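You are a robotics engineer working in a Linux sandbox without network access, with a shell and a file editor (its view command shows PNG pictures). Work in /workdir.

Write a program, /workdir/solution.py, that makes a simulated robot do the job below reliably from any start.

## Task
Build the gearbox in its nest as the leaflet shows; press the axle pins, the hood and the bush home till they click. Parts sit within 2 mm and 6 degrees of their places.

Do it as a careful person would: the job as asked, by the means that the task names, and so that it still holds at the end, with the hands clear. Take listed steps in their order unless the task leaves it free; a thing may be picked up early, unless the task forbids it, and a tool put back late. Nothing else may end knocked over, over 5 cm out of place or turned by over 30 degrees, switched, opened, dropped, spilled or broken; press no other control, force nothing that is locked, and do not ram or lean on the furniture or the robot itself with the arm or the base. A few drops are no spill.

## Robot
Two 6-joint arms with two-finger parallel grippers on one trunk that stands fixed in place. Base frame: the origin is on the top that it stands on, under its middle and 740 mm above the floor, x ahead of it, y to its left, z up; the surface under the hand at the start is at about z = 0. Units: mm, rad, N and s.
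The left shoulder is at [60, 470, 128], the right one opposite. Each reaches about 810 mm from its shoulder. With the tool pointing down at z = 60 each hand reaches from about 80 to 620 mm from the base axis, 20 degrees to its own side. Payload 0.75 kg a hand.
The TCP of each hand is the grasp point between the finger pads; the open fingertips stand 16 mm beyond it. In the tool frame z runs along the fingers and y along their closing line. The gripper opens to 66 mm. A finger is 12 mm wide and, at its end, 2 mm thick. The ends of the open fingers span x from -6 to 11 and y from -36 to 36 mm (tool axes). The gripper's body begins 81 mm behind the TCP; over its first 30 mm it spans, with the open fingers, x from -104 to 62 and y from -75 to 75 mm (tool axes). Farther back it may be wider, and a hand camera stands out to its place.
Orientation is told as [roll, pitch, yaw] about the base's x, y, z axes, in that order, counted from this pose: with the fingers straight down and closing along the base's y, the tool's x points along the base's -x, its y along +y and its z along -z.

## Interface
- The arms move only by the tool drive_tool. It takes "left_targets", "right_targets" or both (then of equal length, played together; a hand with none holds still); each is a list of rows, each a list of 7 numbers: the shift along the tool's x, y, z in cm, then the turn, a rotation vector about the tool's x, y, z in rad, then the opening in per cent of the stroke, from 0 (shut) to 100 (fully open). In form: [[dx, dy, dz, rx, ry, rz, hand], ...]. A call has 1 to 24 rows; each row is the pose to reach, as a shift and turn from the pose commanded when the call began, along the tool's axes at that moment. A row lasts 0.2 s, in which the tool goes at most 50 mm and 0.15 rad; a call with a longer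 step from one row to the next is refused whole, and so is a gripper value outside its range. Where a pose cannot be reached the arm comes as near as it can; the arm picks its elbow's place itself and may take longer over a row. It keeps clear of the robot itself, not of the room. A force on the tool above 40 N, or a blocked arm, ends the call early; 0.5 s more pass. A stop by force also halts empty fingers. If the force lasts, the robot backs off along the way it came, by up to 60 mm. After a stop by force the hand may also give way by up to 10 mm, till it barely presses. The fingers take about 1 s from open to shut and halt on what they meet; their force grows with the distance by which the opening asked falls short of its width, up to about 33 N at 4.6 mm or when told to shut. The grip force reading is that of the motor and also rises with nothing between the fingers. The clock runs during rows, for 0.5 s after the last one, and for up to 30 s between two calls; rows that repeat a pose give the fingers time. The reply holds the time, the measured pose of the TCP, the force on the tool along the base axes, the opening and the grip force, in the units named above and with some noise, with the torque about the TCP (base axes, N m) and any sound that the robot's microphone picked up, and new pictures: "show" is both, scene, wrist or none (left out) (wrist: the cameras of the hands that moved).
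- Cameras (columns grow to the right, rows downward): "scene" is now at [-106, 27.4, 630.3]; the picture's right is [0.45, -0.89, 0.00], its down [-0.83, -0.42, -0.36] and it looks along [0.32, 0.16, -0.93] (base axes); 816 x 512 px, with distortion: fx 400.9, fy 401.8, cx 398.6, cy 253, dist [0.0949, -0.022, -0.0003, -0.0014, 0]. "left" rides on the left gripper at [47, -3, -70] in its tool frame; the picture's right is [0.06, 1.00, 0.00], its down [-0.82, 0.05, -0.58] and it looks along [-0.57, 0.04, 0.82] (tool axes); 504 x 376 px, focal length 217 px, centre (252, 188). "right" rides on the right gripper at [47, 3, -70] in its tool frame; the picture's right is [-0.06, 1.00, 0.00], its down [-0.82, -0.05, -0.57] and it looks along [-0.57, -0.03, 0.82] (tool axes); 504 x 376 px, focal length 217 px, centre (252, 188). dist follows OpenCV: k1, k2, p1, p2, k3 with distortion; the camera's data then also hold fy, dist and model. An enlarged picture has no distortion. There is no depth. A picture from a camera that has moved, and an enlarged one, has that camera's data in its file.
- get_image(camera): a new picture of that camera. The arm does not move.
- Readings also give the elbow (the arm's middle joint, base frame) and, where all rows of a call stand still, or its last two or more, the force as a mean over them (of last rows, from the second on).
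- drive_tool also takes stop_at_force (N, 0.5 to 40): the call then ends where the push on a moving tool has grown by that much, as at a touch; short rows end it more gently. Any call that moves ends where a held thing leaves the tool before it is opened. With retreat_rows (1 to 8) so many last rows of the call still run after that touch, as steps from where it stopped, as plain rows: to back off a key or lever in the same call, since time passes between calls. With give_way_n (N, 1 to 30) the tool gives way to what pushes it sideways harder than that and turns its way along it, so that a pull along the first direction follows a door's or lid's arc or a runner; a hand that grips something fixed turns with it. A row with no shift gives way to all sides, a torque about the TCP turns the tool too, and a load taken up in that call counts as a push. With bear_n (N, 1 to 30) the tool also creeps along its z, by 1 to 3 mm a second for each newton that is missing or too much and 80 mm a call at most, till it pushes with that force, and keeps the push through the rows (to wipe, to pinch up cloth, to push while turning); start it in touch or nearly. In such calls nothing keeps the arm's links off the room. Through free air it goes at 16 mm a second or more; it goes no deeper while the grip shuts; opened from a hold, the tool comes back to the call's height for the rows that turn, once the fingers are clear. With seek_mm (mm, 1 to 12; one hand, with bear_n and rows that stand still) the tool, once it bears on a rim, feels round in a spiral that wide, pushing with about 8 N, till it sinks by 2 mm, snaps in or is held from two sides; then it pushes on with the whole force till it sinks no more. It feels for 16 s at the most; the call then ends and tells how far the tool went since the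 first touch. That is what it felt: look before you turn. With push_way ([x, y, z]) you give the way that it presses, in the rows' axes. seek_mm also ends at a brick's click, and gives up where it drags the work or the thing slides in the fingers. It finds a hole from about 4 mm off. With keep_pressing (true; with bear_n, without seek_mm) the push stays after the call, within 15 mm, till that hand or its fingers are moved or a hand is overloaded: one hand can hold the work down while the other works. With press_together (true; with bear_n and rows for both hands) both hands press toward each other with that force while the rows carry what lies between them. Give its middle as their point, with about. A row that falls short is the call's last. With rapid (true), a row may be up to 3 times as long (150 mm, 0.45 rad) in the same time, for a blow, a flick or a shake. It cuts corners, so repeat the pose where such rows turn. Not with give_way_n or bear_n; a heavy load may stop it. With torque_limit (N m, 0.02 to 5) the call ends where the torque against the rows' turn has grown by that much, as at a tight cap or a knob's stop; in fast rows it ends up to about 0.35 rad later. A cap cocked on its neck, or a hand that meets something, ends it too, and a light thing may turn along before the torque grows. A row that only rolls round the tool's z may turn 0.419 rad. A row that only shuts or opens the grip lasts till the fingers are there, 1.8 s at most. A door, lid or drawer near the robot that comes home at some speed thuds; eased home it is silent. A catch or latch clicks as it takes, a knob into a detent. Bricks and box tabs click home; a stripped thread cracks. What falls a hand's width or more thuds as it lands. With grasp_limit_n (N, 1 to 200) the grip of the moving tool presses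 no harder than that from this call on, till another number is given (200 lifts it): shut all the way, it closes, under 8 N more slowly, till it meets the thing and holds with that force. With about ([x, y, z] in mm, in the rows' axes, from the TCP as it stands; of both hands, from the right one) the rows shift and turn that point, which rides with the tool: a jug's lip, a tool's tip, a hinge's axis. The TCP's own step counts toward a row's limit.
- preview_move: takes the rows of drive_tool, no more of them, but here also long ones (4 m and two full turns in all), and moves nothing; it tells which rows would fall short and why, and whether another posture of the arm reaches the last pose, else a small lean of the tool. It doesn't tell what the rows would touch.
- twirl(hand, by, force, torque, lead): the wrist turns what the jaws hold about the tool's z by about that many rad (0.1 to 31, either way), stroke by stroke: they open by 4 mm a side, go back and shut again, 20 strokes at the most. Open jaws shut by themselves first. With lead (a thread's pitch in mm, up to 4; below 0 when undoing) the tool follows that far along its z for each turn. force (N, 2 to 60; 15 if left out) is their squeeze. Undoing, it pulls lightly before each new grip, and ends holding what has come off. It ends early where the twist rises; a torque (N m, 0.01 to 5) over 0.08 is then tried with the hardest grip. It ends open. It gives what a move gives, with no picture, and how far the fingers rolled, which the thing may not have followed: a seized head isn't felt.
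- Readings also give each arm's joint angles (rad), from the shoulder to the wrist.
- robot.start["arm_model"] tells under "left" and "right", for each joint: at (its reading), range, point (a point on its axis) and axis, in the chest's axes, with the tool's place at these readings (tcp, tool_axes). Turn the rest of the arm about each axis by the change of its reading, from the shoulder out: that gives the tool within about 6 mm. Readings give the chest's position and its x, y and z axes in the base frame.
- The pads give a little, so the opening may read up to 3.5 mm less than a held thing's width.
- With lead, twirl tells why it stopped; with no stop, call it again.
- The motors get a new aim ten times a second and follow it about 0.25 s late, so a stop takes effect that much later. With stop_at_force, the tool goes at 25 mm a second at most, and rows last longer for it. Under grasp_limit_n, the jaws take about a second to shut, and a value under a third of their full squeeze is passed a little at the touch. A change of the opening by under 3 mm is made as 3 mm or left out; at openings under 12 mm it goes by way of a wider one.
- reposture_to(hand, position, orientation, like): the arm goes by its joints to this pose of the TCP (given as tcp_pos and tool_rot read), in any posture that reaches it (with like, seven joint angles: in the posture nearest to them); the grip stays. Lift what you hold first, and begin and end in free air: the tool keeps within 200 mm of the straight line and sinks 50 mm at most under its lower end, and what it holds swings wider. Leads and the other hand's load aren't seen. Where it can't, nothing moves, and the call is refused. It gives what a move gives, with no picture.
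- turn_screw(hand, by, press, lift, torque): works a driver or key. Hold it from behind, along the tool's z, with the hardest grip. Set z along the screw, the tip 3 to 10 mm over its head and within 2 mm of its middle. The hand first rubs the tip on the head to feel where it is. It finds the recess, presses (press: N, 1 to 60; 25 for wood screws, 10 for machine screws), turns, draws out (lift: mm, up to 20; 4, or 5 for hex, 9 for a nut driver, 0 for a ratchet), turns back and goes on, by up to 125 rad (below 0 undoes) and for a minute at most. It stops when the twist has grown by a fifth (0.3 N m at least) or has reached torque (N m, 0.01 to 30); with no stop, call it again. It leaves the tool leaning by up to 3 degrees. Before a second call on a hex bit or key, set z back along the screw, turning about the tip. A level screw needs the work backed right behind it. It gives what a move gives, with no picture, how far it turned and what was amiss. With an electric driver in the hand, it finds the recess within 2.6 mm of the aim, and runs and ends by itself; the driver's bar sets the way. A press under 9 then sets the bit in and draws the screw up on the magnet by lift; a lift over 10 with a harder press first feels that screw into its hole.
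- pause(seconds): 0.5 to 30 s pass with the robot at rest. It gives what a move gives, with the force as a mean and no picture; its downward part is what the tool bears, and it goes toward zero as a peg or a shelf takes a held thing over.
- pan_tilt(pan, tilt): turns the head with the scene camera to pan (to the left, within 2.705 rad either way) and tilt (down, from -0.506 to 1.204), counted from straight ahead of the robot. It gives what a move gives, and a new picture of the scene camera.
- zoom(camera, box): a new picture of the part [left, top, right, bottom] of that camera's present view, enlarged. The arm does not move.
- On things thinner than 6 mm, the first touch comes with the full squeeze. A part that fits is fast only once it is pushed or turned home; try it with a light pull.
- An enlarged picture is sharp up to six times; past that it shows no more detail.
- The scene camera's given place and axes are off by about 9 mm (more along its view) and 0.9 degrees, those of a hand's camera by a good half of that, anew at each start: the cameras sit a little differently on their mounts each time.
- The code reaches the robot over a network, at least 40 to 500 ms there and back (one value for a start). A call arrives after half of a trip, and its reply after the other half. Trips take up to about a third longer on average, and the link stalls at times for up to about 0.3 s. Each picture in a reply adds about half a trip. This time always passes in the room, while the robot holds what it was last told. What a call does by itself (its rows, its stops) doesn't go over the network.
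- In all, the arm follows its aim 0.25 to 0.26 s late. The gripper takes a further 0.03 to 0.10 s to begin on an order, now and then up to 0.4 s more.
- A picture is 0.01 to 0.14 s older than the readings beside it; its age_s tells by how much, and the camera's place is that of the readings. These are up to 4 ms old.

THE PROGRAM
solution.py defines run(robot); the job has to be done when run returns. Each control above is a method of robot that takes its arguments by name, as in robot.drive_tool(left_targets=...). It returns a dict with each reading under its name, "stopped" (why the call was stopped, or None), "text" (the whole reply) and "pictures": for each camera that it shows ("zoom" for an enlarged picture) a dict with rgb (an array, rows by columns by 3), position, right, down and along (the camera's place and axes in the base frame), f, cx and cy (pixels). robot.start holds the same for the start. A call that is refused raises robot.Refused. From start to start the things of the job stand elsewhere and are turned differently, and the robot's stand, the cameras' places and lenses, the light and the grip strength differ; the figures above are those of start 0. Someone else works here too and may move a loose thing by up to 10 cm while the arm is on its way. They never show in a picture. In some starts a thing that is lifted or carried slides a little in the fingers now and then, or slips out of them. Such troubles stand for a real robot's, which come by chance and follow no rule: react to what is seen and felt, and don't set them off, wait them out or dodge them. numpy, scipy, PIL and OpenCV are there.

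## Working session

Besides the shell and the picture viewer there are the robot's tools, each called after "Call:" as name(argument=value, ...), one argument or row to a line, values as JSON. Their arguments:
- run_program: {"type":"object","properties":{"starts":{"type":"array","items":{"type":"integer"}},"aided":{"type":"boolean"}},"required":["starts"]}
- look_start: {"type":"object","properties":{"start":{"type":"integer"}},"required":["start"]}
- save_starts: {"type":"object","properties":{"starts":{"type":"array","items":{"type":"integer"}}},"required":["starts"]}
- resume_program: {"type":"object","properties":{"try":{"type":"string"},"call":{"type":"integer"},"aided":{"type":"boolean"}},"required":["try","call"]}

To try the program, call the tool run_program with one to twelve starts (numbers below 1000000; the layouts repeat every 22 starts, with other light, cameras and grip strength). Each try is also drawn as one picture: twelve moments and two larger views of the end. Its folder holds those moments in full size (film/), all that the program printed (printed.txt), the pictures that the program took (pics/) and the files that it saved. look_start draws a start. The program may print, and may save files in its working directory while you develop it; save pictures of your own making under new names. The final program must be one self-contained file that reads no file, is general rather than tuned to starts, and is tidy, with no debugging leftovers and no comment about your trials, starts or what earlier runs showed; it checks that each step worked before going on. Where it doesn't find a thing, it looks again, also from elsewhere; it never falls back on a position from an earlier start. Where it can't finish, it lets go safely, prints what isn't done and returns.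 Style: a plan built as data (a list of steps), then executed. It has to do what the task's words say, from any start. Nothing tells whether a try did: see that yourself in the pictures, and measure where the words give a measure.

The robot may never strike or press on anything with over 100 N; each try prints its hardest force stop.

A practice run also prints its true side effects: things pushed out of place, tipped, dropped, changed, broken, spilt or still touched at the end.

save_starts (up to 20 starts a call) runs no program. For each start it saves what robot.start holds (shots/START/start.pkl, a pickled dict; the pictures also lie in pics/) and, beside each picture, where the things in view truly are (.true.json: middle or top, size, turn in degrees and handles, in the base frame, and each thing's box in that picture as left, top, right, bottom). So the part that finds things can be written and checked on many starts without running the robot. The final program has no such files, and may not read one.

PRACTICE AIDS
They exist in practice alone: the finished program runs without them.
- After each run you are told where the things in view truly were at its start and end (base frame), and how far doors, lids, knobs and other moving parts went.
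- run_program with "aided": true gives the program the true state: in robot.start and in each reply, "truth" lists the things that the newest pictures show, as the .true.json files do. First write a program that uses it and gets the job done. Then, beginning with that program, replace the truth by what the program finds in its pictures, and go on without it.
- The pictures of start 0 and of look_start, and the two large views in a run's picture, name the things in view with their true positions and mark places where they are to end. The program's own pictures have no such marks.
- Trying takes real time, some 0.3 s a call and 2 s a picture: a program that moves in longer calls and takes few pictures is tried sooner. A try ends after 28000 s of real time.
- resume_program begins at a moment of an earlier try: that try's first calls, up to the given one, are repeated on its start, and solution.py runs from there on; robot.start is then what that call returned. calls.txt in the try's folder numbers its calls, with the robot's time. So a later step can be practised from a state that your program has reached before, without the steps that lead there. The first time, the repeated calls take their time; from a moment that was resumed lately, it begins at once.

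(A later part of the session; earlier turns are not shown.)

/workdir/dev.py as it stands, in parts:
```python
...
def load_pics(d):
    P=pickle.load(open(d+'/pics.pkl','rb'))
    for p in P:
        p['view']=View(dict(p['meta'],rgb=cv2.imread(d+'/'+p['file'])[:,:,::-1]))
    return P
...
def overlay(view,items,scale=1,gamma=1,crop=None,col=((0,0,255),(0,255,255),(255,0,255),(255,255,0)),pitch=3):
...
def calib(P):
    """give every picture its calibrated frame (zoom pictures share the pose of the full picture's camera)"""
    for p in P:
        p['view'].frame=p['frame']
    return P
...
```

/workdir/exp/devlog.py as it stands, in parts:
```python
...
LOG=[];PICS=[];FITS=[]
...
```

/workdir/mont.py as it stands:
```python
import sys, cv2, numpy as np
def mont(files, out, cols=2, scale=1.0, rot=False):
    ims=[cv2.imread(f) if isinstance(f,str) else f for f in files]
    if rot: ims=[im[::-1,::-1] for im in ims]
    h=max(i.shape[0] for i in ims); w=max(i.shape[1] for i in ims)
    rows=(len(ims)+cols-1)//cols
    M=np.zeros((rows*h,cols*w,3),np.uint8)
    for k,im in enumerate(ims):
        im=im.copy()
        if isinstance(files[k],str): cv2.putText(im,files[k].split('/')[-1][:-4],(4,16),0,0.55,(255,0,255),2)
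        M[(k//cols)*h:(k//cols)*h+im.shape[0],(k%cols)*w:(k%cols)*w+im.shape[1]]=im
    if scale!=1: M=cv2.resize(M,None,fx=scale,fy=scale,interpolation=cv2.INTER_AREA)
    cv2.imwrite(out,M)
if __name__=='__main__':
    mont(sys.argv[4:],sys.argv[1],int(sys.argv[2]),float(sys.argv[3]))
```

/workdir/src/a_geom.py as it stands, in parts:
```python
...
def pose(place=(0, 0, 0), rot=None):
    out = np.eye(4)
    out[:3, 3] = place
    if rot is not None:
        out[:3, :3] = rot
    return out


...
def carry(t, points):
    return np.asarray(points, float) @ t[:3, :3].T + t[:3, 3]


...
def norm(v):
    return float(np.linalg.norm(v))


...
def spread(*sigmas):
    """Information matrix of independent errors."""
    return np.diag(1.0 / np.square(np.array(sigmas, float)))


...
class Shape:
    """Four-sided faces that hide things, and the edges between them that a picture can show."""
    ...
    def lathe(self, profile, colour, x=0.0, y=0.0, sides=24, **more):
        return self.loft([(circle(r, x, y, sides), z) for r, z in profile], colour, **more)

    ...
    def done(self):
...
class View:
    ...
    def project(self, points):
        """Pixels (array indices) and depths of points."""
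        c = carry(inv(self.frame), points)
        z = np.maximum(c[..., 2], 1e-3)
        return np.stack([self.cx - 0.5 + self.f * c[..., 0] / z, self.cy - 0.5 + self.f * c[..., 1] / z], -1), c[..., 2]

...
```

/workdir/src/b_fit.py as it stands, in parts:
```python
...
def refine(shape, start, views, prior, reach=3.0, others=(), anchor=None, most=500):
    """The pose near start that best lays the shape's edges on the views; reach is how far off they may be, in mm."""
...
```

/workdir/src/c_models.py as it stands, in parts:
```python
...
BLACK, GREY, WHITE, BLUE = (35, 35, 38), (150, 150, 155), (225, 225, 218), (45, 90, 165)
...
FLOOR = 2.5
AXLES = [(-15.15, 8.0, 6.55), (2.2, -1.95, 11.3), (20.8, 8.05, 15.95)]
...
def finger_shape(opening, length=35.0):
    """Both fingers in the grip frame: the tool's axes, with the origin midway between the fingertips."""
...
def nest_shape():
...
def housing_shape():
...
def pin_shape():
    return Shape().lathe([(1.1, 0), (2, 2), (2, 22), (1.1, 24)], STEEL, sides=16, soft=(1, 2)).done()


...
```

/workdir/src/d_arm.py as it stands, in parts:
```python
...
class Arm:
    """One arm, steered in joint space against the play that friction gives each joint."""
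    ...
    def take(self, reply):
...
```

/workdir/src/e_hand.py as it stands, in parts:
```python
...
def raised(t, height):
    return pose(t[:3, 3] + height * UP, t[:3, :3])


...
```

Call:
resume_program(
  try="014_start3",
  call=70,
  aided=true,
)

```text
start 3: the program ran to its end; ended at 644 s after 414 calls; force stops 0; side effects: none; picture: runs/019_start3/film.png
truly, at the start (base frame, mm): gear housing middle [64.0, -153.0, 20.0], turned -16.0 degrees; white gear middle [179.0, 237.0, 18.0], turned 89.0 degrees; yellow gear middle [180.0, 297.0, 18.0], turned 89.0 degrees; red gear middle [179.0, 177.0, 18.0], turned 89.0 degrees; output gear middle [235.0, 41.0, 10.0], turned -130.0 degrees; worm motor middle [265.0, -186.0, 8.0], turned -15.0 degrees; motor driver board middle [179.0, -360.0, 7.0], turned 15.0 degrees; gearbox hood middle [-48.0, 186.0, 10.0], turned 37.0 degrees; output bush middle [306.0, -284.0, 6.0], turned -47.0 degrees; gear parts board middle [134.0, 237.0, 9.0], turned 89.0 degrees; housing parts board middle [100.0, -220.0, 6.0], turned 85.0 degrees
truly, at the end (base frame, mm): gear housing middle [130.0, 20.0, 23.0], turned 90.0 degrees; output gear middle [131.0, 63.0, 38.0], turned -116.0 degrees; gearbox hood middle [130.0, 20.0, 28.0], turned 90.0 degrees; output bush middle [131.0, 63.0, 42.0], turned 3.0 degrees; gear parts board middle [136.0, 233.0, 9.0], turned 91.0 degrees; housing parts board middle [100.0, -220.0, 6.0], turned 85.0 degrees
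```

```bash
cd /workdir; grep -v settle runs/019_start3/out.txt | cut -c1-170; tail -5 runs/019_start3/printed.txt
```

```text
PICK pin 1 left 0
  spot rack 0.91 360 [-0.88  2.83  0.79  0.44 -0.02  0.65] pic 3
  shut 2.8 32.8 [-0.45  1.28 -1.07 -0.24 -0.22 -0.05]
  up 2.8
PLACE pin 1 left 13
  held 0.67 85 [ 0.28  0.01  0.06  0.45  0.44 -0.  ] pic 5
  asm 0.51 859 [-0.25 -0.74 -0.61  0.04 -0.35  0.23]
  held 0.69 84 [-0.01  0.02  0.11 -0.12  0.14 -0.  ] pic 7
  asm 0.51 878 [-0.36 -0.67 -0.56  0.12 -0.29  0.17]
  sunk [ 0.12 -0.5   4.54  0.73  0.35  0.07] entry 4.05 [-1.3  5.6  9. ]
  wiggled [ 0.04 -1.27  4.64  0.65  0.28  0.24] [-0.6  5.1  8.8]
  wiggled [ 0.26 -1.3   4.51  0.84  0.46  0.21] [-1.4 10.9  6.3]
  lifted [ 0.74 -3.4   9.66  0.06  0.38  0.08]
  held 0.71 86 [ 0.92 -0.   -0.01  0.07  2.88 -0.  ] pic 10
  asm 0.51 870 [-0.33 -0.58 -0.38  0.09 -0.12  0.05]
  sunk [-0.61 -1.96  4.26  0.24 -0.03 -2.73] entry 4.05 [-0.6  7.5  7.8]
  wiggled [-0.18 -2.95  4.06  0.13 -0.14 -2.85] [-2.8 10.7  8.5]
  wiggled [-0.49 -3.88  3.76  0.1  -0.15 -2.61] [ 0.6 -3.3 10.6]
  lifted [-0.19 -5.18  8.76 -0.51 -0.22 -2.72]
  held 0.74 86 [ 1.32  0.04 -0.21  0.26  5.06  0.  ] pic 13
  asm 0.57 879 [ 0.16 -0.27  0.06 -0.    0.45  0.01]
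  sunk [-0.53  0.76  0.82  1.46 -0.22  3.04] entry 4.05 [-1.   9.3  2.6]
  down [-0.32 -0.64  1.08 -0.02 -0.27  0.19] [  2.1 -12.1  -0.8] 0
  wiggled [-0.23  0.91  1.16 -0.25  0.03  0.31] [ 0.9 -6.6 -3.1]
  wiggled [-0.28  1.21  1.57 -0.23  0.26  0.22] [ 0.3 -2.  -3.1]
   ! 55 drive_tool None snap []
  press 6 [-0.49  1.63 -0.73 -0.22  0.29  0.12] [-0.7 -7.7 13.5] 1
  spot pin 1 0.75 77 [ 0.29  1.67  1.14  2.16 -0.18 -1.26] pic 16
== checkpoint pin1 call 61 clock 94.6 179.6
PICK pin 2 left 61
  spot rack 0.91 357 [ 1.57 -3.31 -0.24 -0.28 -0.1   1.27] pic 18
  shut 2.8 32.8 [ 0.6  -0.04  0.69 -0.2  -0.17  0.06]
  up 2.8
PLACE pin 2 left 72
  held 0.64 83 [ 0.39 -0.01 -0.05  0.56  1.24  0.  ] pic 20
  asm 0.57 830 [ 0.3   0.19  0.06 -0.07  0.62  0.06]
  held 0.63 82 [ 0.02 -0.   -0.02  0.04  0.09 -0.  ] pic 22
  asm 0.55 830 [ 0.27  0.24  0.02 -0.06  0.67  0.05]
  sunk [-0.58  0.1   6.97  2.15  0.14 -0.19] entry 8.8 [-2.8  8.   3.7]
  down [-0.55 -0.92  5.95 -0.6  -0.25  0.03] [ 0.1 -7.6  5.7] 1
  wiggled [-0.55 -0.97  5.52 -0.85  0.04  0.37] [  0.6 -10.4   5.8]
  wiggled [-0.51 -0.95  5.39 -1.02  0.05  0.34] [ 1.6 -8.2  2.4]
  press 6 [-0.84 -0.27  3.51 -0.9   0.07  0.2 ] [-0.5  3.2 10.5] 1
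   ! 90 drive_tool None snap []
  press 12 [-1.11  1.26 -1.42 -0.52  0.11  0.33] [ 0.2 -4.2 18.3] 2
  spot pin 2 0.75 60 [ 0.09  1.69  1.62 -0.2   0.17 -0.66] pic 25
== checkpoint pin2 call 96 clock 94.6 226.8
PICK pin 3 left 96
  spot rack 0.91 314 [ 0.25 -1.97  0.1  -0.12  0.1   0.5 ] pic 27
  shut 2.8 32.8 [-0.08 -0.48 -0.72  0.14  0.28  0.11]
  up 2.8
PLACE pin 3 left 108
  held 0.71 82 [ 0.63 -0.04 -0.02  0.13  1.28 -0.  ] pic 29
  asm 0.59 790 [ 0.04  0.22  0.38 -0.16  0.69  0.09]
  held 0.69 80 [-0.01  0.02  0.05 -0.05 -0.01 -0.  ] pic 31
  asm 0.62 777 [ 0.21  0.37  0.1  -0.1   0.62  0.02]
  sunk [-0.48 -1.2  12.88  1.75 -0.01  0.07] entry 13.45 [ 0.1 -1.7 11.8]
  wiggled [-0.49 -1.22 12.83  1.79  0.16  0.3 ] [ 0.2  4.2 10. ]
  wiggled [-0.48 -1.4   9.2   2.02  0.06  0.16] [-0.1  1.2  4.9]
  down [-0.79 -1.04  4.98 -1.01  0.04 -0.08] [ 0.9 -6.7  7. ] 2
  wiggled [-0.66 -1.47  4.9  -1.16 -0.09  0.14] [ 1.8 -8.   8. ]
  wiggled [-0.66 -1.25  4.85 -1.21  0.04  0.12] [ 0.1 -3.4  3.8]
   ! 123 drive_tool None snap []
  press 6 [-0.89 -0.25 -0.31 -0.91  0.09 -0.05] [ 0.8 -5.8 13.2] 3
  spot pin 3 0.7 55 [-0.06  0.37  0.98  0.48 -0.73 -0.86] pic 34
== checkpoint pin3 call 129 clock 94.6 275.7
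PICK motor right 130
  spot motor 0.75 660 [ 3.24  2.6   0.22 -0.09 -0.54  0.33] pic 36
  spot motor 0.72 695 [-0.18  0.34 -0.45 -0.13  0.08 -0.04] pic 38
  shut 18.6 32.8 [-0.55  1.14  0.63  0.1   0.25  0.08]
  up 18.6
PLACE motor right 147
  held 0.68 723 [ 0.26 -0.24  0.08  0.37  0.05 -0.57] pic 40
  asm 0.47 772 [0.2  0.7  0.09 0.01 0.68 0.19]
  held 0.68 720 [ 0.02  0.06 -0.02 -0.16 -0.   -0.13] pic 42
  asm 0.49 749 [0.24 0.73 0.06 0.08 0.74 0.23]
  sunk [-0.59 -1.    0.94 -1.34  0.13 -0.1 ] entry 5.6 [-1.5 -9.5  1.9]
  down [ 0.3  -0.15  0.45 -0.02  0.18 -0.03] [ 1.9 12.8 -1.3] 0
  spot motor 0.75 597 [ 0.31 -0.9   1.76 -0.44 -0.83 -0.16] pic 45
== checkpoint motor call 166 clock 322.3 279.7
PICK driver board right 166
  spot driver board 0.81 464 [ 4.78  2.86  0.78 -0.15  0.12  0.72] pic 47
  spot driver board 0.82 487 [-0.14  0.07 -0.17  0.07  0.03  0.06] pic 49
  shut 10.8 33.0 [ 0.33  0.54  0.46  0.48 -0.28  0.05]
  up 10.8
PLACE driver board right 181
  held 0.65 457 [-0.08 -0.02  0.12 -0.14 -0.09 -0.15] pic 51
  asm 0.61 767 [-0.15  0.16  0.78 -0.4   0.04  0.1 ]
  held 0.67 455 [-0.09  0.    0.17 -0.06 -0.12  0.  ] pic 53
  asm 0.6 798 [-0.28  0.1   0.97 -0.41  0.14  0.1 ]
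  sunk [ 0.26 -0.76  4.12  0.58 -0.1   0.12] entry 5.1 [ 0.1 -3.4  6.2]
  down [-0.31  0.58 -0.62 -0.34 -0.    0.02] [-0.6 -7.5  2.9] 0
  spot driver board 0.82 431 [-0.03 -0.08 -1.36  0.82 -0.16 -0.26] pic 56
== checkpoint driverboard call 199 clock 362.3 279.7
PICK white gear left 200
  spot white gear 0.87 624 [-0.47  0.64  0.76 -0.06  0.02  2.32] pic 58
  spot white gear 0.87 620 [-0.06  0.27 -0.16 -0.02  0.14 -0.03] pic 60
  shut 10.4 33.4 [-0.59  0.4  -0.27  0.02  0.37 -0.13]
  up 10.4
PLACE white gear left 213
  held 0.83 507 [ -0.06  -0.08  -0.45   0.01   0.26 -13.75] pic 62
  asm 0.48 694 [-0.5  -0.69 -0.49 -0.08 -0.35  0.25]
  held 0.84 509 [-0.01  0.02 -0.   -0.2  -0.16 -0.1 ] pic 64
  asm 0.43 682 [-0.67 -0.89 -0.31  0.01 -0.3   0.18]
  sunk [-0.57  2.34 13.27  3.1   0.21  0.21] entry 19.95 [0.1 3.  2.3]
  down [-0.26  1.1   1.32 -0.02  0.03  0.02] [  2.7 -11.6   3.6] 3
  wiggled [ 0.24  0.8   1.24 -0.2  -0.12  0.24] [ 1.7 -5.1  2. ]
  wiggled [ 0.4   0.63  1.34 -0.31  0.1   0.22] [  1.6 -10.8   3.2]
  spot white gear 0.85 539 [ 1.29  0.41  1.02 -0.42  0.35  0.35] pic 67
== checkpoint whitegear call 236 clock 366.5 412.5
PICK yellow gear left 236
  spot yellow gear 0.86 634 [-2.75  0.84  0.69 -0.08  0.23  2.3 ] pic 69
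  spot yellow gear 0.85 626 [-0.13  0.15 -0.49  0.05  0.16 -0.05] pic 71
  shut 10.2 33.0 [-0.28 -0.24  0.14 -0.31 -0.34 -0.03]
  up 10.2
PLACE yellow gear left 251
  held 0.86 520 [ 0.17  0.1  -0.52  0.09  0.06  1.94] pic 73
  asm 0.57 666 [ 0.44 -0.88 -0.05  0.04  0.46  0.17]
  held 0.85 524 [ 0.   -0.01  0.01  0.07 -0.01  0.05] pic 75
  asm 0.58 662 [ 0.51 -0.51 -0.04  0.07  0.54  0.08]
  sunk [0.54 0.96 9.   1.46 0.02 0.5 ] entry 15.2 [-1.5  7.4  1.5]
  down [-0.33  0.05  0.32 -0.09  0.08  0.24] [ 1.7 -9.2  2.9] 3
  spot yellow gear 0.83 559 [ 0.5  -0.11  0.26 -0.29 -0.3   0.71] pic 78
== checkpoint yellowgear call 268 clock 366.5 450.0
PICK red gear left 268
  spot red gear 0.85 642 [ 1.25  0.46 -0.07 -0.14  0.19  2.15] pic 80
  spot red gear 0.85 627 [ 0.05  0.01  0.2  -0.03 -0.01 -0.01] pic 82
  shut 10.4 32.8 [-0.62  0.53 -0.66 -0.04  0.13 -0.01]
  up 10.4
PLACE red gear left 282
  held 0.85 561 [  0.24   0.05  -0.46   0.03   0.18 -11.75] pic 84
  asm 0.55 538 [ 0.2  -0.57  0.38 -0.01  0.53  0.17]
  held 0.85 558 [ 0.   -0.01 -0.01  0.05 -0.    0.02] pic 86
  asm 0.55 530 [ 0.18 -0.97  0.3   0.01  0.46  0.02]
  sunk [-0.28  0.86  6.    0.31 -0.   -0.77] entry 10.55 [-0.1 -1.3  3. ]
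  down [-0.48  1.69 -1.1   0.08 -0.05 -0.01] [ 1.2 -6.3 13.6] 3
  spot red gear 0.81 573 [ 0.31  1.57 -0.1  -0.2  -0.41  0.29] pic 89
== checkpoint redgear call 302 clock 366.5 488.4
PICK output gear right 303
  spot output gear 0.66 712 [-0.46  4.38 -0.42 -0.14  0.1   9.66] pic 91
  spot output gear 0.61 738 [-0.03  0.03  0.07 -0.05  0.    0.05] pic 93
  shut 13.0 33.3 [-0.53  0.09  0.7   0.78  0.02  0.1 ]
  up 12.8
PLACE output gear right 320
  held 0.71 721 [-0.16 -0.04 -0.04 -0.08 -0.08  0.14] pic 95
  asm 0.63 791 [ 0.18  0.64  0.11 -0.14  0.75  0.11]
  held 0.71 721 [ 0.05  0.   -0.04  0.03  0.05  0.02] pic 97
  asm 0.64 821 [ 0.12  0.65  0.34 -0.09  0.73  0.05]
  sunk [-0.29  0.79  6.88 -0.19 -0.3   0.54] entry 8.4 [0.5 3.5 4.9]
  down [-0.38 -0.64 -0.76  0.13  0.17 -0.16] [ 2.5 19.2  1. ] 0
  spot output gear 0.73 696 [-0.54 -1.37  0.27  0.37 -0.89 -0.3 ] pic 100
== checkpoint outputgear call 341 clock 537.9 492.5
PICK hood left 343
  spot hood 0.89 613 [-2.34  1.03  0.73  0.01 -0.25  0.25] pic 102
  spot hood 0.81 700 [-0.27  0.09 -0.21 -0.07 -0.05 -0.  ] pic 104
  shut 56.8 32.8 [-0.22  0.52 -0.7   0.08 -0.09 -0.02]
  up 56.8
PLACE hood left 357
  held 0.78 706 [-0.62  0.47 -0.09 -0.88 -0.34  0.4 ] pic 106
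  asm 0.0 0 [0. 0. 0. 0. 0. 0.]
  held 0.79 708 [-0.1   0.   -0.03 -0.08 -0.11  0.02] pic 108
  asm 0.0 0 [0. 0. 0. 0. 0. 0.]
  sunk [-0.73  0.55  9.7   1.31 -0.13 -0.06] entry 14.8 [-1.   6.2  1. ]
  down [-0.92 -2.78  1.96 -0.51 -0.05  0.15] [ 1.8 -4.8  5.9] 3
  wiggled [-0.23 -1.45  2.26 -0.32  0.07  0.16] [-0.6  2.7  4.9]
  wiggled [-0.1  -1.52  1.83 -0.49  0.08  0.13] [ 1.  -7.2  9.2]
   ! 370 drive_tool None snap []
  press 6 [-0.04 -0.75  0.06 -0.2  -0.14 -0.03] [-0.8  2.6 17.2] 4
  spot hood 0.82 631 [ 0.28 -0.24  0.55  0.16 -0.59  0.26] pic 111
== checkpoint hood call 376 clock 542.6 589.3
PICK bush right 377
  spot bush 0.82 475 [ 3.81  4.21  0.18 -0.29  0.1   6.71] pic 113
  spot bush 0.8 476 [ 0.13  0.12 -0.4   0.11  0.14  0.19] pic 115
  shut 23.8 33.4 [ 0.77  0.2  -0.31  0.17 -0.36  0.44]
  up 23.8
PLACE bush right 391
  held 0.71 514 [-0.09 -0.09  0.2  -0.19  0.08 -0.  ] pic 117
  asm 0.74 304 [-0.27 -0.56  0.4   0.63 -0.03  0.15]
  held 0.69 516 [-0.05 -0.01  0.07  0.02 -0.1  -0.  ] pic 119
  asm 0.72 304 [-0.6  -0.48  0.3   0.79  0.11  0.12]
  sunk [-0.24  0.18  7.   -1.78 -0.01  0.35] entry 13.1 [-0.3 -5.   2. ]
  down [ 0.5   1.38  1.01  0.5   0.14 -0.02] [ 2.7 17.5  3.3] 0
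  wiggled [ 0.18  0.63  1.31  0.38  0.14 -0.3 ] [ 0.9 -2.  -2.4]
  wiggled [ 0.87  0.58  1.72  0.49  0.2  -0.42] [ 1.   7.7 -0.5]
   ! 407 drive_tool None snap []
  press 6 [ 0.13  0.78 -0.17  0.49  0.31 -0.43] [-1.1 -8.  14.1] 1
  spot bush 0.86 325 [ 0.43  0.55  0.08 -0.67 -0.08 -0.43] pic 122
== checkpoint bush call 413 clock 639.6 593.3
```

View /workdir/runs/019_start3/film.png

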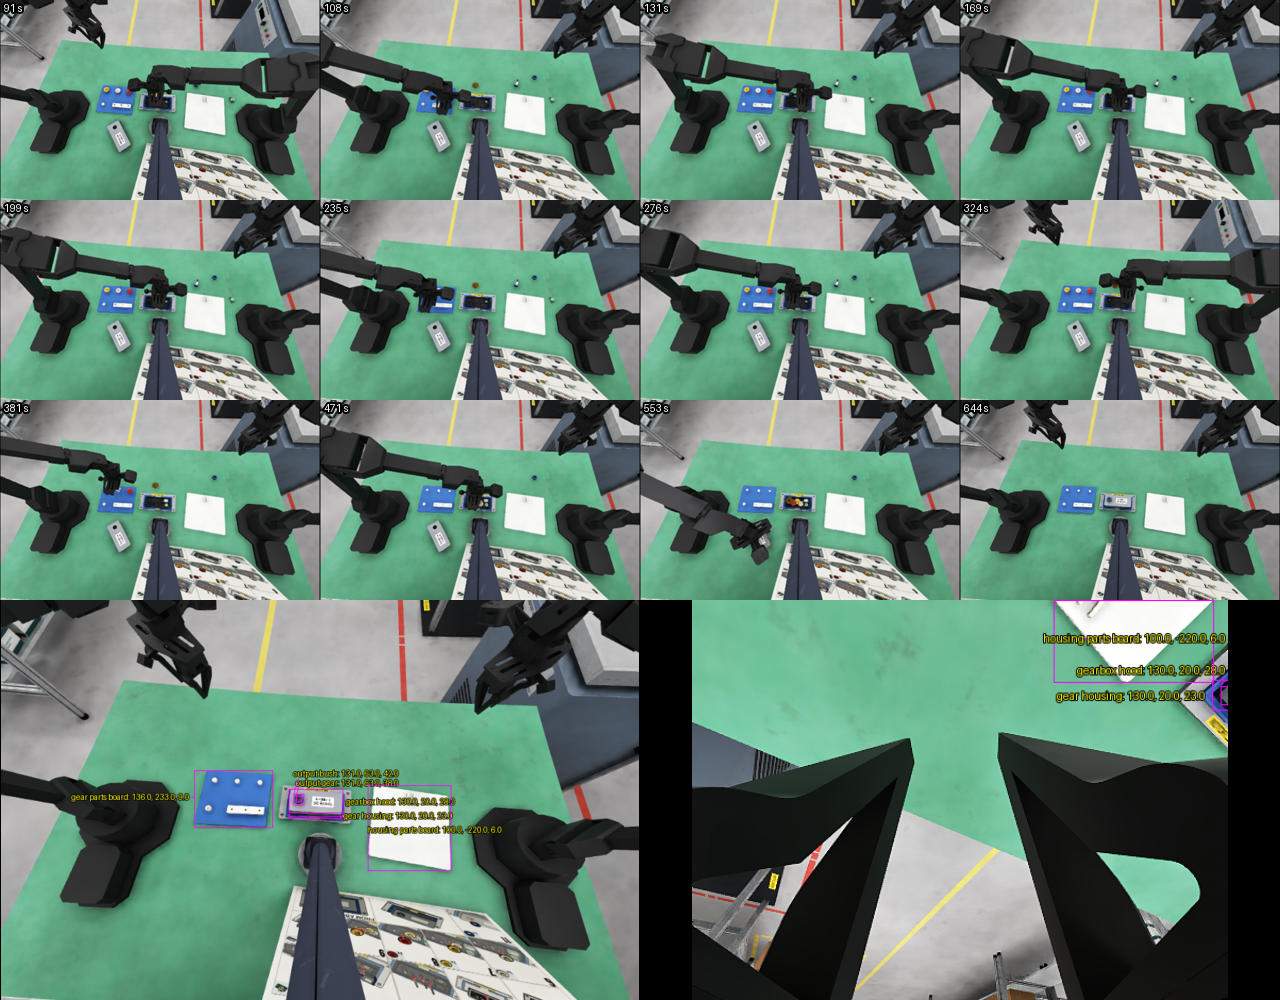

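```bash
cd /workdir && cat > /tmp/a.py <<'E'
from dev import *
P=calib(load_pics('runs/019_start3'))
def g(i):
    im=(255*(P[i]['view'].rgb[:,:,::-1]/255.)**0.6).astype(np.uint8); cv2.putText(im,str(i),(5,20),0,.7,(255,0,255),2); return im
mont([g(i) for i in (7,8,10,11,13,14,42,45,53,56,64,67,78,89,97,100,108,110,119,122)],'v/a.png',4,0.8)
E
./r /tmp/a.py
```

```text
(no output)
```

View /workdir/v/a.png

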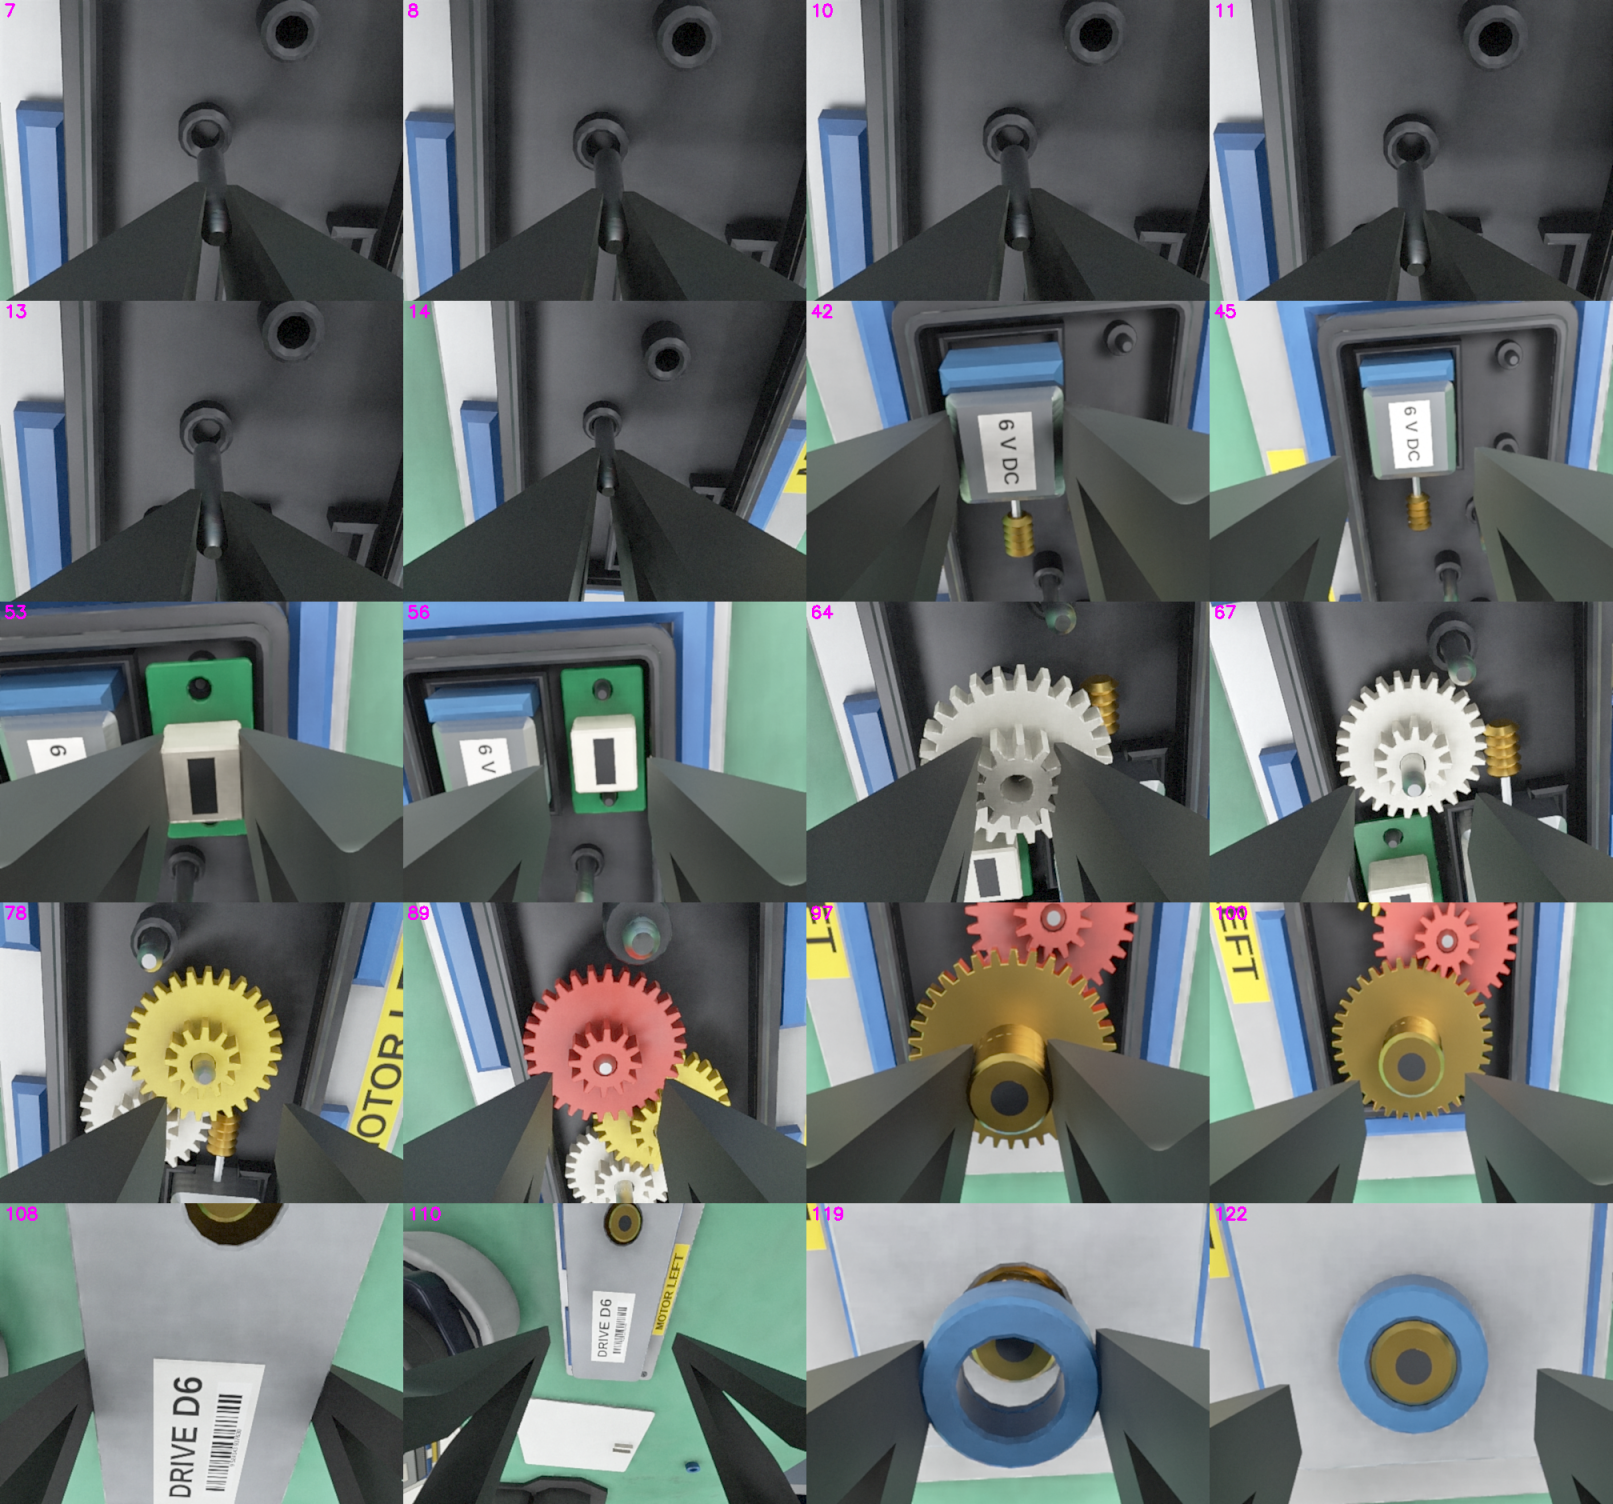

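```bash
cd /workdir && cat > /tmp/a.py <<'E'
from dev import *
cal=pickle.load(open('runs/014_start3/cal.pkl','rb')); H0=raised(cal['nest'],8)
def boss(k):
    x,y,z=AXLES[k]; return Shape().lathe([(4.03, FLOOR), (4.03, z - 1.35), (2.87, z), (2.3, z - 1.35), (2.3, FLOOR)],BLACK,x,y,ends=(False,True),mute=(4,)).done()
HS=housing_shape(); N=nest_shape()
for run in('015','018','019'):
    P=calib(load_pics(f'runs/{run}_start3')); F=pickle.load(open(f'runs/{run}_start3/fits.pkl','rb')); LOG=pickle.load(open(f'runs/{run}_start3/log.pkl','rb'))
    for f in F:
        if f['tag']!='held' or not f['items'][0][0].startswith('pin'): continue
        pin=f['items'][0][1]; vs=[]
        for n,fr in f['views']:
            v=P[n]['view']; v.covers=[(finger_shape(4.5,70),P[n]['grip']),(pin_shape(),pin)]; vs.append(v)
        k=int(np.argmin([norm(carry(H0,a)[:2]-pin[:2,3]) for a in AXLES]))
        b=refine(boss(k),H0,vs[1:],spread(2,2,.01,1e-4,1e-4,1e-4),1.5)
        h=refine(HS,H0,vs,spread(2,2,.01,1e-4,1e-4,1e-2),1.5)
        n=refine(N,cal['nest'],vs,spread(2,2,.01,1e-4,1e-4,1e-2),1.5,[(HS,H0)])
        n6=refine(N,cal['nest'],vs,spread(2,2,2,1e-2,1e-2,1e-2),1.5,[(HS,H0)])
        d=lambda T,T0=H0,z=0:carry(T,np.array(AXLES[k])+[0,0,z])-carry(T0,np.array(AXLES[k])+[0,0,z])
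        print(run,vs[1] is not None and f['views'][1][0],k,'boss',d(b.pose)[:2],round(b.score,2),'hous',d(h.pose)[:2],round(h.score,2),'nest',d(n.pose,cal['nest'],8)[:2],'n6',d(n6.pose,cal['nest'],8),round(n6.score,2),'used',d(f['items'][1][1]))
E
./r /tmp/a.py
```

```text
015 7 0 boss [-0.39 -0.5 ] 0.73 hous [-0.32 -0.5 ] 0.54 nest [0.06 0.77] n6 [-0.13  0.29 -0.71] 0.65 used [-0.17 -0.59 -0.95]
015 9 0 boss [ 0.48 -0.52] 0.67 hous [ 0.43 -0.52] 0.56 nest [-0.05 -0.01] n6 [-0.22  0.23 -0.6 ] 0.59 used [ 0.2  -0.27  0.48]
015 16 1 boss [0.49 0.25] 0.72 hous [0.47 0.19] 0.56 nest [0.12 0.48] n6 [ 0.24  0.49 -0.07] 0.61 used [0.34 0.31 0.29]
015 18 1 boss [0.45 0.33] 0.69 hous [0.44 0.23] 0.54 nest [-0.1   0.92] n6 [ 0.    0.81 -0.37] 0.63 used [ 0.63  0.09 -0.63]
015 25 2 boss [-0.06  0.06] 0.74 hous [-0.12  0.05] 0.56 nest [-0.03 -0.03] n6 [-0.22 -0.05 -0.3 ] 0.66 used [ 0.08  0.01 -0.37]
015 27 2 boss [ 0.01 -0.06] 0.71 hous [-0.04 -0.09] 0.57 nest [ 0.04 -0.26] n6 [-0.14 -0.25 -0.34] 0.66 used [ 0.18 -0.24 -0.27]
018 5 0 boss [-0.38 -0.63] 0.66 hous [-0.41 -0.61] 0.51 nest [0.03 0.53] n6 [-0.15  0.15 -0.57] 0.63 used [-0.14 -0.72 -0.58]
018 7 0 boss [-0.55 -0.41] 0.72 hous [-0.58 -0.41] 0.5 nest [-0.11  0.79] n6 [-0.32  0.27 -0.83] 0.63 used [-0.29 -0.59 -0.74]
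018 10 0 boss [-0.18 -0.31] 0.72 hous [-0.25 -0.23] 0.55 nest [0.08 0.65] n6 [-0.05  0.29 -0.55] 0.59 used [ 0.11 -0.27 -0.4 ]
018 13 0 boss [-0.01 -0.57] 0.68 hous [-0.06 -0.54] 0.55 nest [-0.18  0.73] n6 [-0.3   0.36 -0.46] 0.59 used [-0.28 -0.41  0.03]
019 5 0 boss [-0.25 -0.56] 0.73 hous [-0.33 -0.57] 0.51 nest [0.22 0.56] n6 [-0.02  0.12 -0.85] 0.67 used [-0.23 -0.78 -0.67]
019 7 0 boss [-0.35 -0.49] 0.7 hous [-0.36 -0.48] 0.52 nest [0.05 0.01] n6 [-0.14  0.21 -0.8 ] 0.63 used [-0.35 -0.7  -0.63]
019 10 0 boss [-0.28 -0.47] 0.7 hous [-0.32 -0.46] 0.5 nest [-0.04  0.47] n6 [-0.22  0.06 -0.68] 0.61 used [-0.33 -0.6  -0.42]
019 13 0 boss [ 0.23 -0.36] 0.73 hous [ 0.2  -0.31] 0.54 nest [0.03 0.58] n6 [-0.14  0.13 -0.62] 0.63 used [ 0.21 -0.27  0.12]
019 20 1 boss [0.4  0.24] 0.73 hous [0.37 0.17] 0.55 nest [-0.04  0.6 ] n6 [-0.04  0.61 -0.14] 0.6 used [0.42 0.2  0.03]
019 22 1 boss [0.37 0.34] 0.71 hous [0.35 0.23] 0.54 nest [-0.1   0.63] n6 [-0.01  0.66 -0.14] 0.62 used [ 0.4   0.25 -0.  ]
019 29 2 boss [0.22 0.15] 0.73 hous [0.16 0.16] 0.59 nest [-0.34 -0.17] n6 [-0.25 -0.19 -0.03] 0.64 used [0.2  0.25 0.42]
019 31 2 boss [0.43 0.42] 0.71 hous [0.32 0.39] 0.58 nest [-0.09 -0.07] n6 [-0.34 -0.09 -0.68] 0.66 used [0.38 0.4  0.15]
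```

```bash
cd /workdir && grep -B1 -E "sunk" runs/019_start3/out.txt | grep -v "^--" | cut -c1-100; cat > /tmp/a.py <<'E'
from dev import *
L=pickle.load(open('runs/019_start3/log.pkl','rb'))
st=pickle.load(open('shots/3/start.pkl','rb'))
class Rb: start=st
A=Arm(Rb,'left'); q=None
for i,l in enumerate(L[:60]):
    if l['call']=='drive_tool':
        A.take(l['r']); 
        if q is not None and i>14: print(i+1,len(l['args']['left_targets']),np.round((A.q-q)*1e3,1),A.force)
        q=A.q
E
./r /tmp/a.py
```

```text
      settle [-0.11  0.27 -0.17 -0.44 -0.21 -0.09]
  sunk [ 0.12 -0.5   4.54  0.73  0.35  0.07] entry 4.05 [-1.3  5.6  9. ]
      settle [ 0.49  1.46  0.09 -0.    0.16  2.7 ]
  sunk [-0.61 -1.96  4.26  0.24 -0.03 -2.73] entry 4.05 [-0.6  7.5  7.8]
      settle [ 0.23  0.28  0.45 -0.61  0.28 -2.97]
  sunk [-0.53  0.76  0.82  1.46 -0.22  3.04] entry 4.05 [-1.   9.3  2.6]
      settle [-0.23 -0.21  0.66 -1.64  0.06  0.18]
  sunk [-0.58  0.1   6.97  2.15  0.14 -0.19] entry 8.8 [-2.8  8.   3.7]
      settle [-0.22  0.29 -1.36 -1.37  0.1  -0.08]
  sunk [-0.48 -1.2  12.88  1.75 -0.01  0.07] entry 13.45 [ 0.1 -1.7 11.8]
      settle [ 0.25  0.11 -0.34  0.19  0.08  0.1 ]
  sunk [-0.59 -1.    0.94 -1.34  0.13 -0.1 ] entry 5.6 [-1.5 -9.5  1.9]
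      settle [ 0.17  0.33  1.28 -1.01  0.16 -0.07]
  sunk [ 0.26 -0.76  4.12  0.58 -0.1   0.12] entry 5.1 [ 0.1 -3.4  6.2]
      settle [-0.11 -0.1  -0.59 -1.67 -0.05 -0.22]
  sunk [-0.57  2.34 13.27  3.1   0.21  0.21] entry 19.95 [0.1 3.  2.3]
      settle [-0.6   0.19 -0.44 -0.32  0.2  -0.53]
  sunk [0.54 0.96 9.   1.46 0.02 0.5 ] entry 15.2 [-1.5  7.4  1.5]
      settle [-0.36 -0.16  0.33  0.41  0.18  0.83]
  sunk [-0.28  0.86  6.    0.31 -0.   -0.77] entry 10.55 [-0.1 -1.3  3. ]
      settle [ 0.14 -0.63  1.2  -0.27  0.29 -0.53]
  sunk [-0.29  0.79  6.88 -0.19 -0.3   0.54] entry 8.4 [0.5 3.5 4.9]
      settle [-0.32  0.19 -0.78 -0.28  0.33  0.07]
  sunk [-0.73  0.55  9.7   1.31 -0.13 -0.06] entry 14.8 [-1.   6.2  1. ]
      settle [ 0.3   0.12  0.17  1.15 -0.   -0.36]
  sunk [-0.24  0.18  7.   -1.78 -0.01  0.35] entry 13.1 [-0.3 -5.   2. ]
18 3 [ -0.9   6.9   1.8  -4.7 -14.7  12.6] [-0.9  0.9  0.6]
21 3 [-0.4  0.6 -0.3 -0.2 -3.5 76.6] [-1.4  3.2  0.7]
22 3 [  0.5   0.7  -1.7  -1.9   4.3 -78.6] [-0.7  3.   0. ]
23 5 [-0.8  6.1  1.2  1.8 -1.9 -1.8] [-1.3  5.6  9. ]
24 13 [ 0.9  1.1 -2.3 -1.1 -0.4  4.3] [-0.6  5.1  8.8]
25 13 [-1.7  3.1 -4.7  2.8  5.3 -3.4] [-1.4 10.9  6.3]
27 5 [ -0.6 -10.1  -1.6   0.5  -2.   -3. ] [  1.5 -11.7  -2. ]
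28 3 [ 1.2  0.8 -0.2 -0.3  9.  23.4] [ 0.   2.5 -0.7]
29 3 [ -0.3   6.3   0.4   1.1  -0.7 -36.1] [-1.5  4.5 -2. ]
32 3 [  0.7 -33.2  66.1  -1.6 -82.4  60.9] [ 1.2 -5.8 -1.7]
33 3 [  0.2  -6.2   0.8   2.3  -3.6 -69.3] [ 1.6 -8.9 -0.3]
34 3 [ -0.1 -10.6   3.7   0.3  -1.5  34.6] [-0.2  0.2 -0.8]
35 3 [ -3.6   1.3  -0.1   1.    0.8 -30.1] [-1.   3.2 -1.7]
36 3 [ 2.4  1.3 -0.3  0.3  2.7 12.5] [-0.2  3.5 -1.6]
37 3 [  1.5   3.5  -0.8  -1.   -9.5 -45.9] [ 0.6 -3.1  0.7]
38 5 [-0.5  6.5  0.7  1.9 -2.8 -1.8] [-0.6  7.5  7.8]
39 13 [ 0.1  2.  -2.5 -1.7 -1.6 -1.2] [-2.8 10.7  8.5]
40 13 [ 1.1  2.7 -3.5 -0.6  0.2  5.4] [ 0.6 -3.3 10.6]
42 5 [ -0.6 -10.3  -0.6   0.8   0.1  -2.8] [ 0.1 -5.8 -3.9]
43 3 [-3.6  0.2  2.3  0.7  8.8 31.7] [ 0.9 -2.5 -1.1]
44 3 [ 1.6  0.   0.4  0.1  4.5 12. ] [-0.1 -0.7 -0.3]
47 3 [  -0.1  -50.1   98.7    1.5 -123.8   -4.1] [ 0.   0.  -0.6]
48 3 [-0.2 -0.8 -0.4 -0.  -5.9 43.8] [-0.3  0.  -2.9]
49 3 [-2.3 -3.7 -1.5  1.6  1.4  8.8] [-1.1  1.4 -2.1]
50 5 [ 0.7 13.5 -0.2 -0.9  1.4  2.3] [-1.   9.3  2.6]
51 7 [ -4.3 -12.3  21.8  12.5 -34.5 -60.8] [  2.1 -12.1  -0.8]
52 13 [-3.6 -6.6 10.9  7.5 -7.5 -5.1] [ 0.9 -6.6 -3.1]
53 13 [-2.2 -0.9 -0.2  5.6  2.1 -6.5] [ 0.3 -2.  -3.1]
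55 7 [-0.   2.4  4.8  1.1 -6.9 -2.5] [-0.7 -7.7 13.5]
56 1 [-0.4 -0.3 -0.7  0.4  1.3 -2.5] [ 0.  -2.  -3.3]
57 1 [-0.2 -0.3  0.9  2.3 -2.  -3.8] [  0.3 -10.1   0. ]
58 5 [  0.2 -22.4 -16.6  -2.7  33.1   3. ] [-0.4  0.3 -1.4]
59 3 [  0.2 -31.  -34.9  -0.2  67.1  -0.2] [ 2.1 -9.6  0.5]
```

```bash
cd /workdir && cat > /tmp/a.py <<'E'
from dev import *
ims=[]
for run,idx in(('015',(30,)),('019',(3,18,5,20,29))):
    P=calib(load_pics(f'runs/{run}_start3')); F=pickle.load(open(f'runs/{run}_start3/fits.pkl','rb'))
    for i in idx:
        v=P[i]['view']
        if run=='015': ims.append(overlay(v,[],2,0.6,(200,150,350,350))); ims.append(ims[-1]); continue
        f=[f for f in F if f['views'][-1][0]==i][0]; n,T=f['items'][0]
        if n=='rack': T=T@pose((-35 if i==3 else 0,0,0))
        u=v.project(carry(T,(0,0,13)))[0].astype(int); w=50 if n=='rack' else 75; s=4 if n=='rack' else 2.66; c=(u[0]-w*3//4,u[1]-w,u[0]+w*3//4,u[1]+w+10)
        ims+= [overlay(v,[],s,0.6,c),overlay(v,[(pin_shape(),T)],s,0.6,c,pitch=8)]
mont(ims,'v/a.png',6,0.9)
E
./r /tmp/a.py
```

```text
(no output)
```

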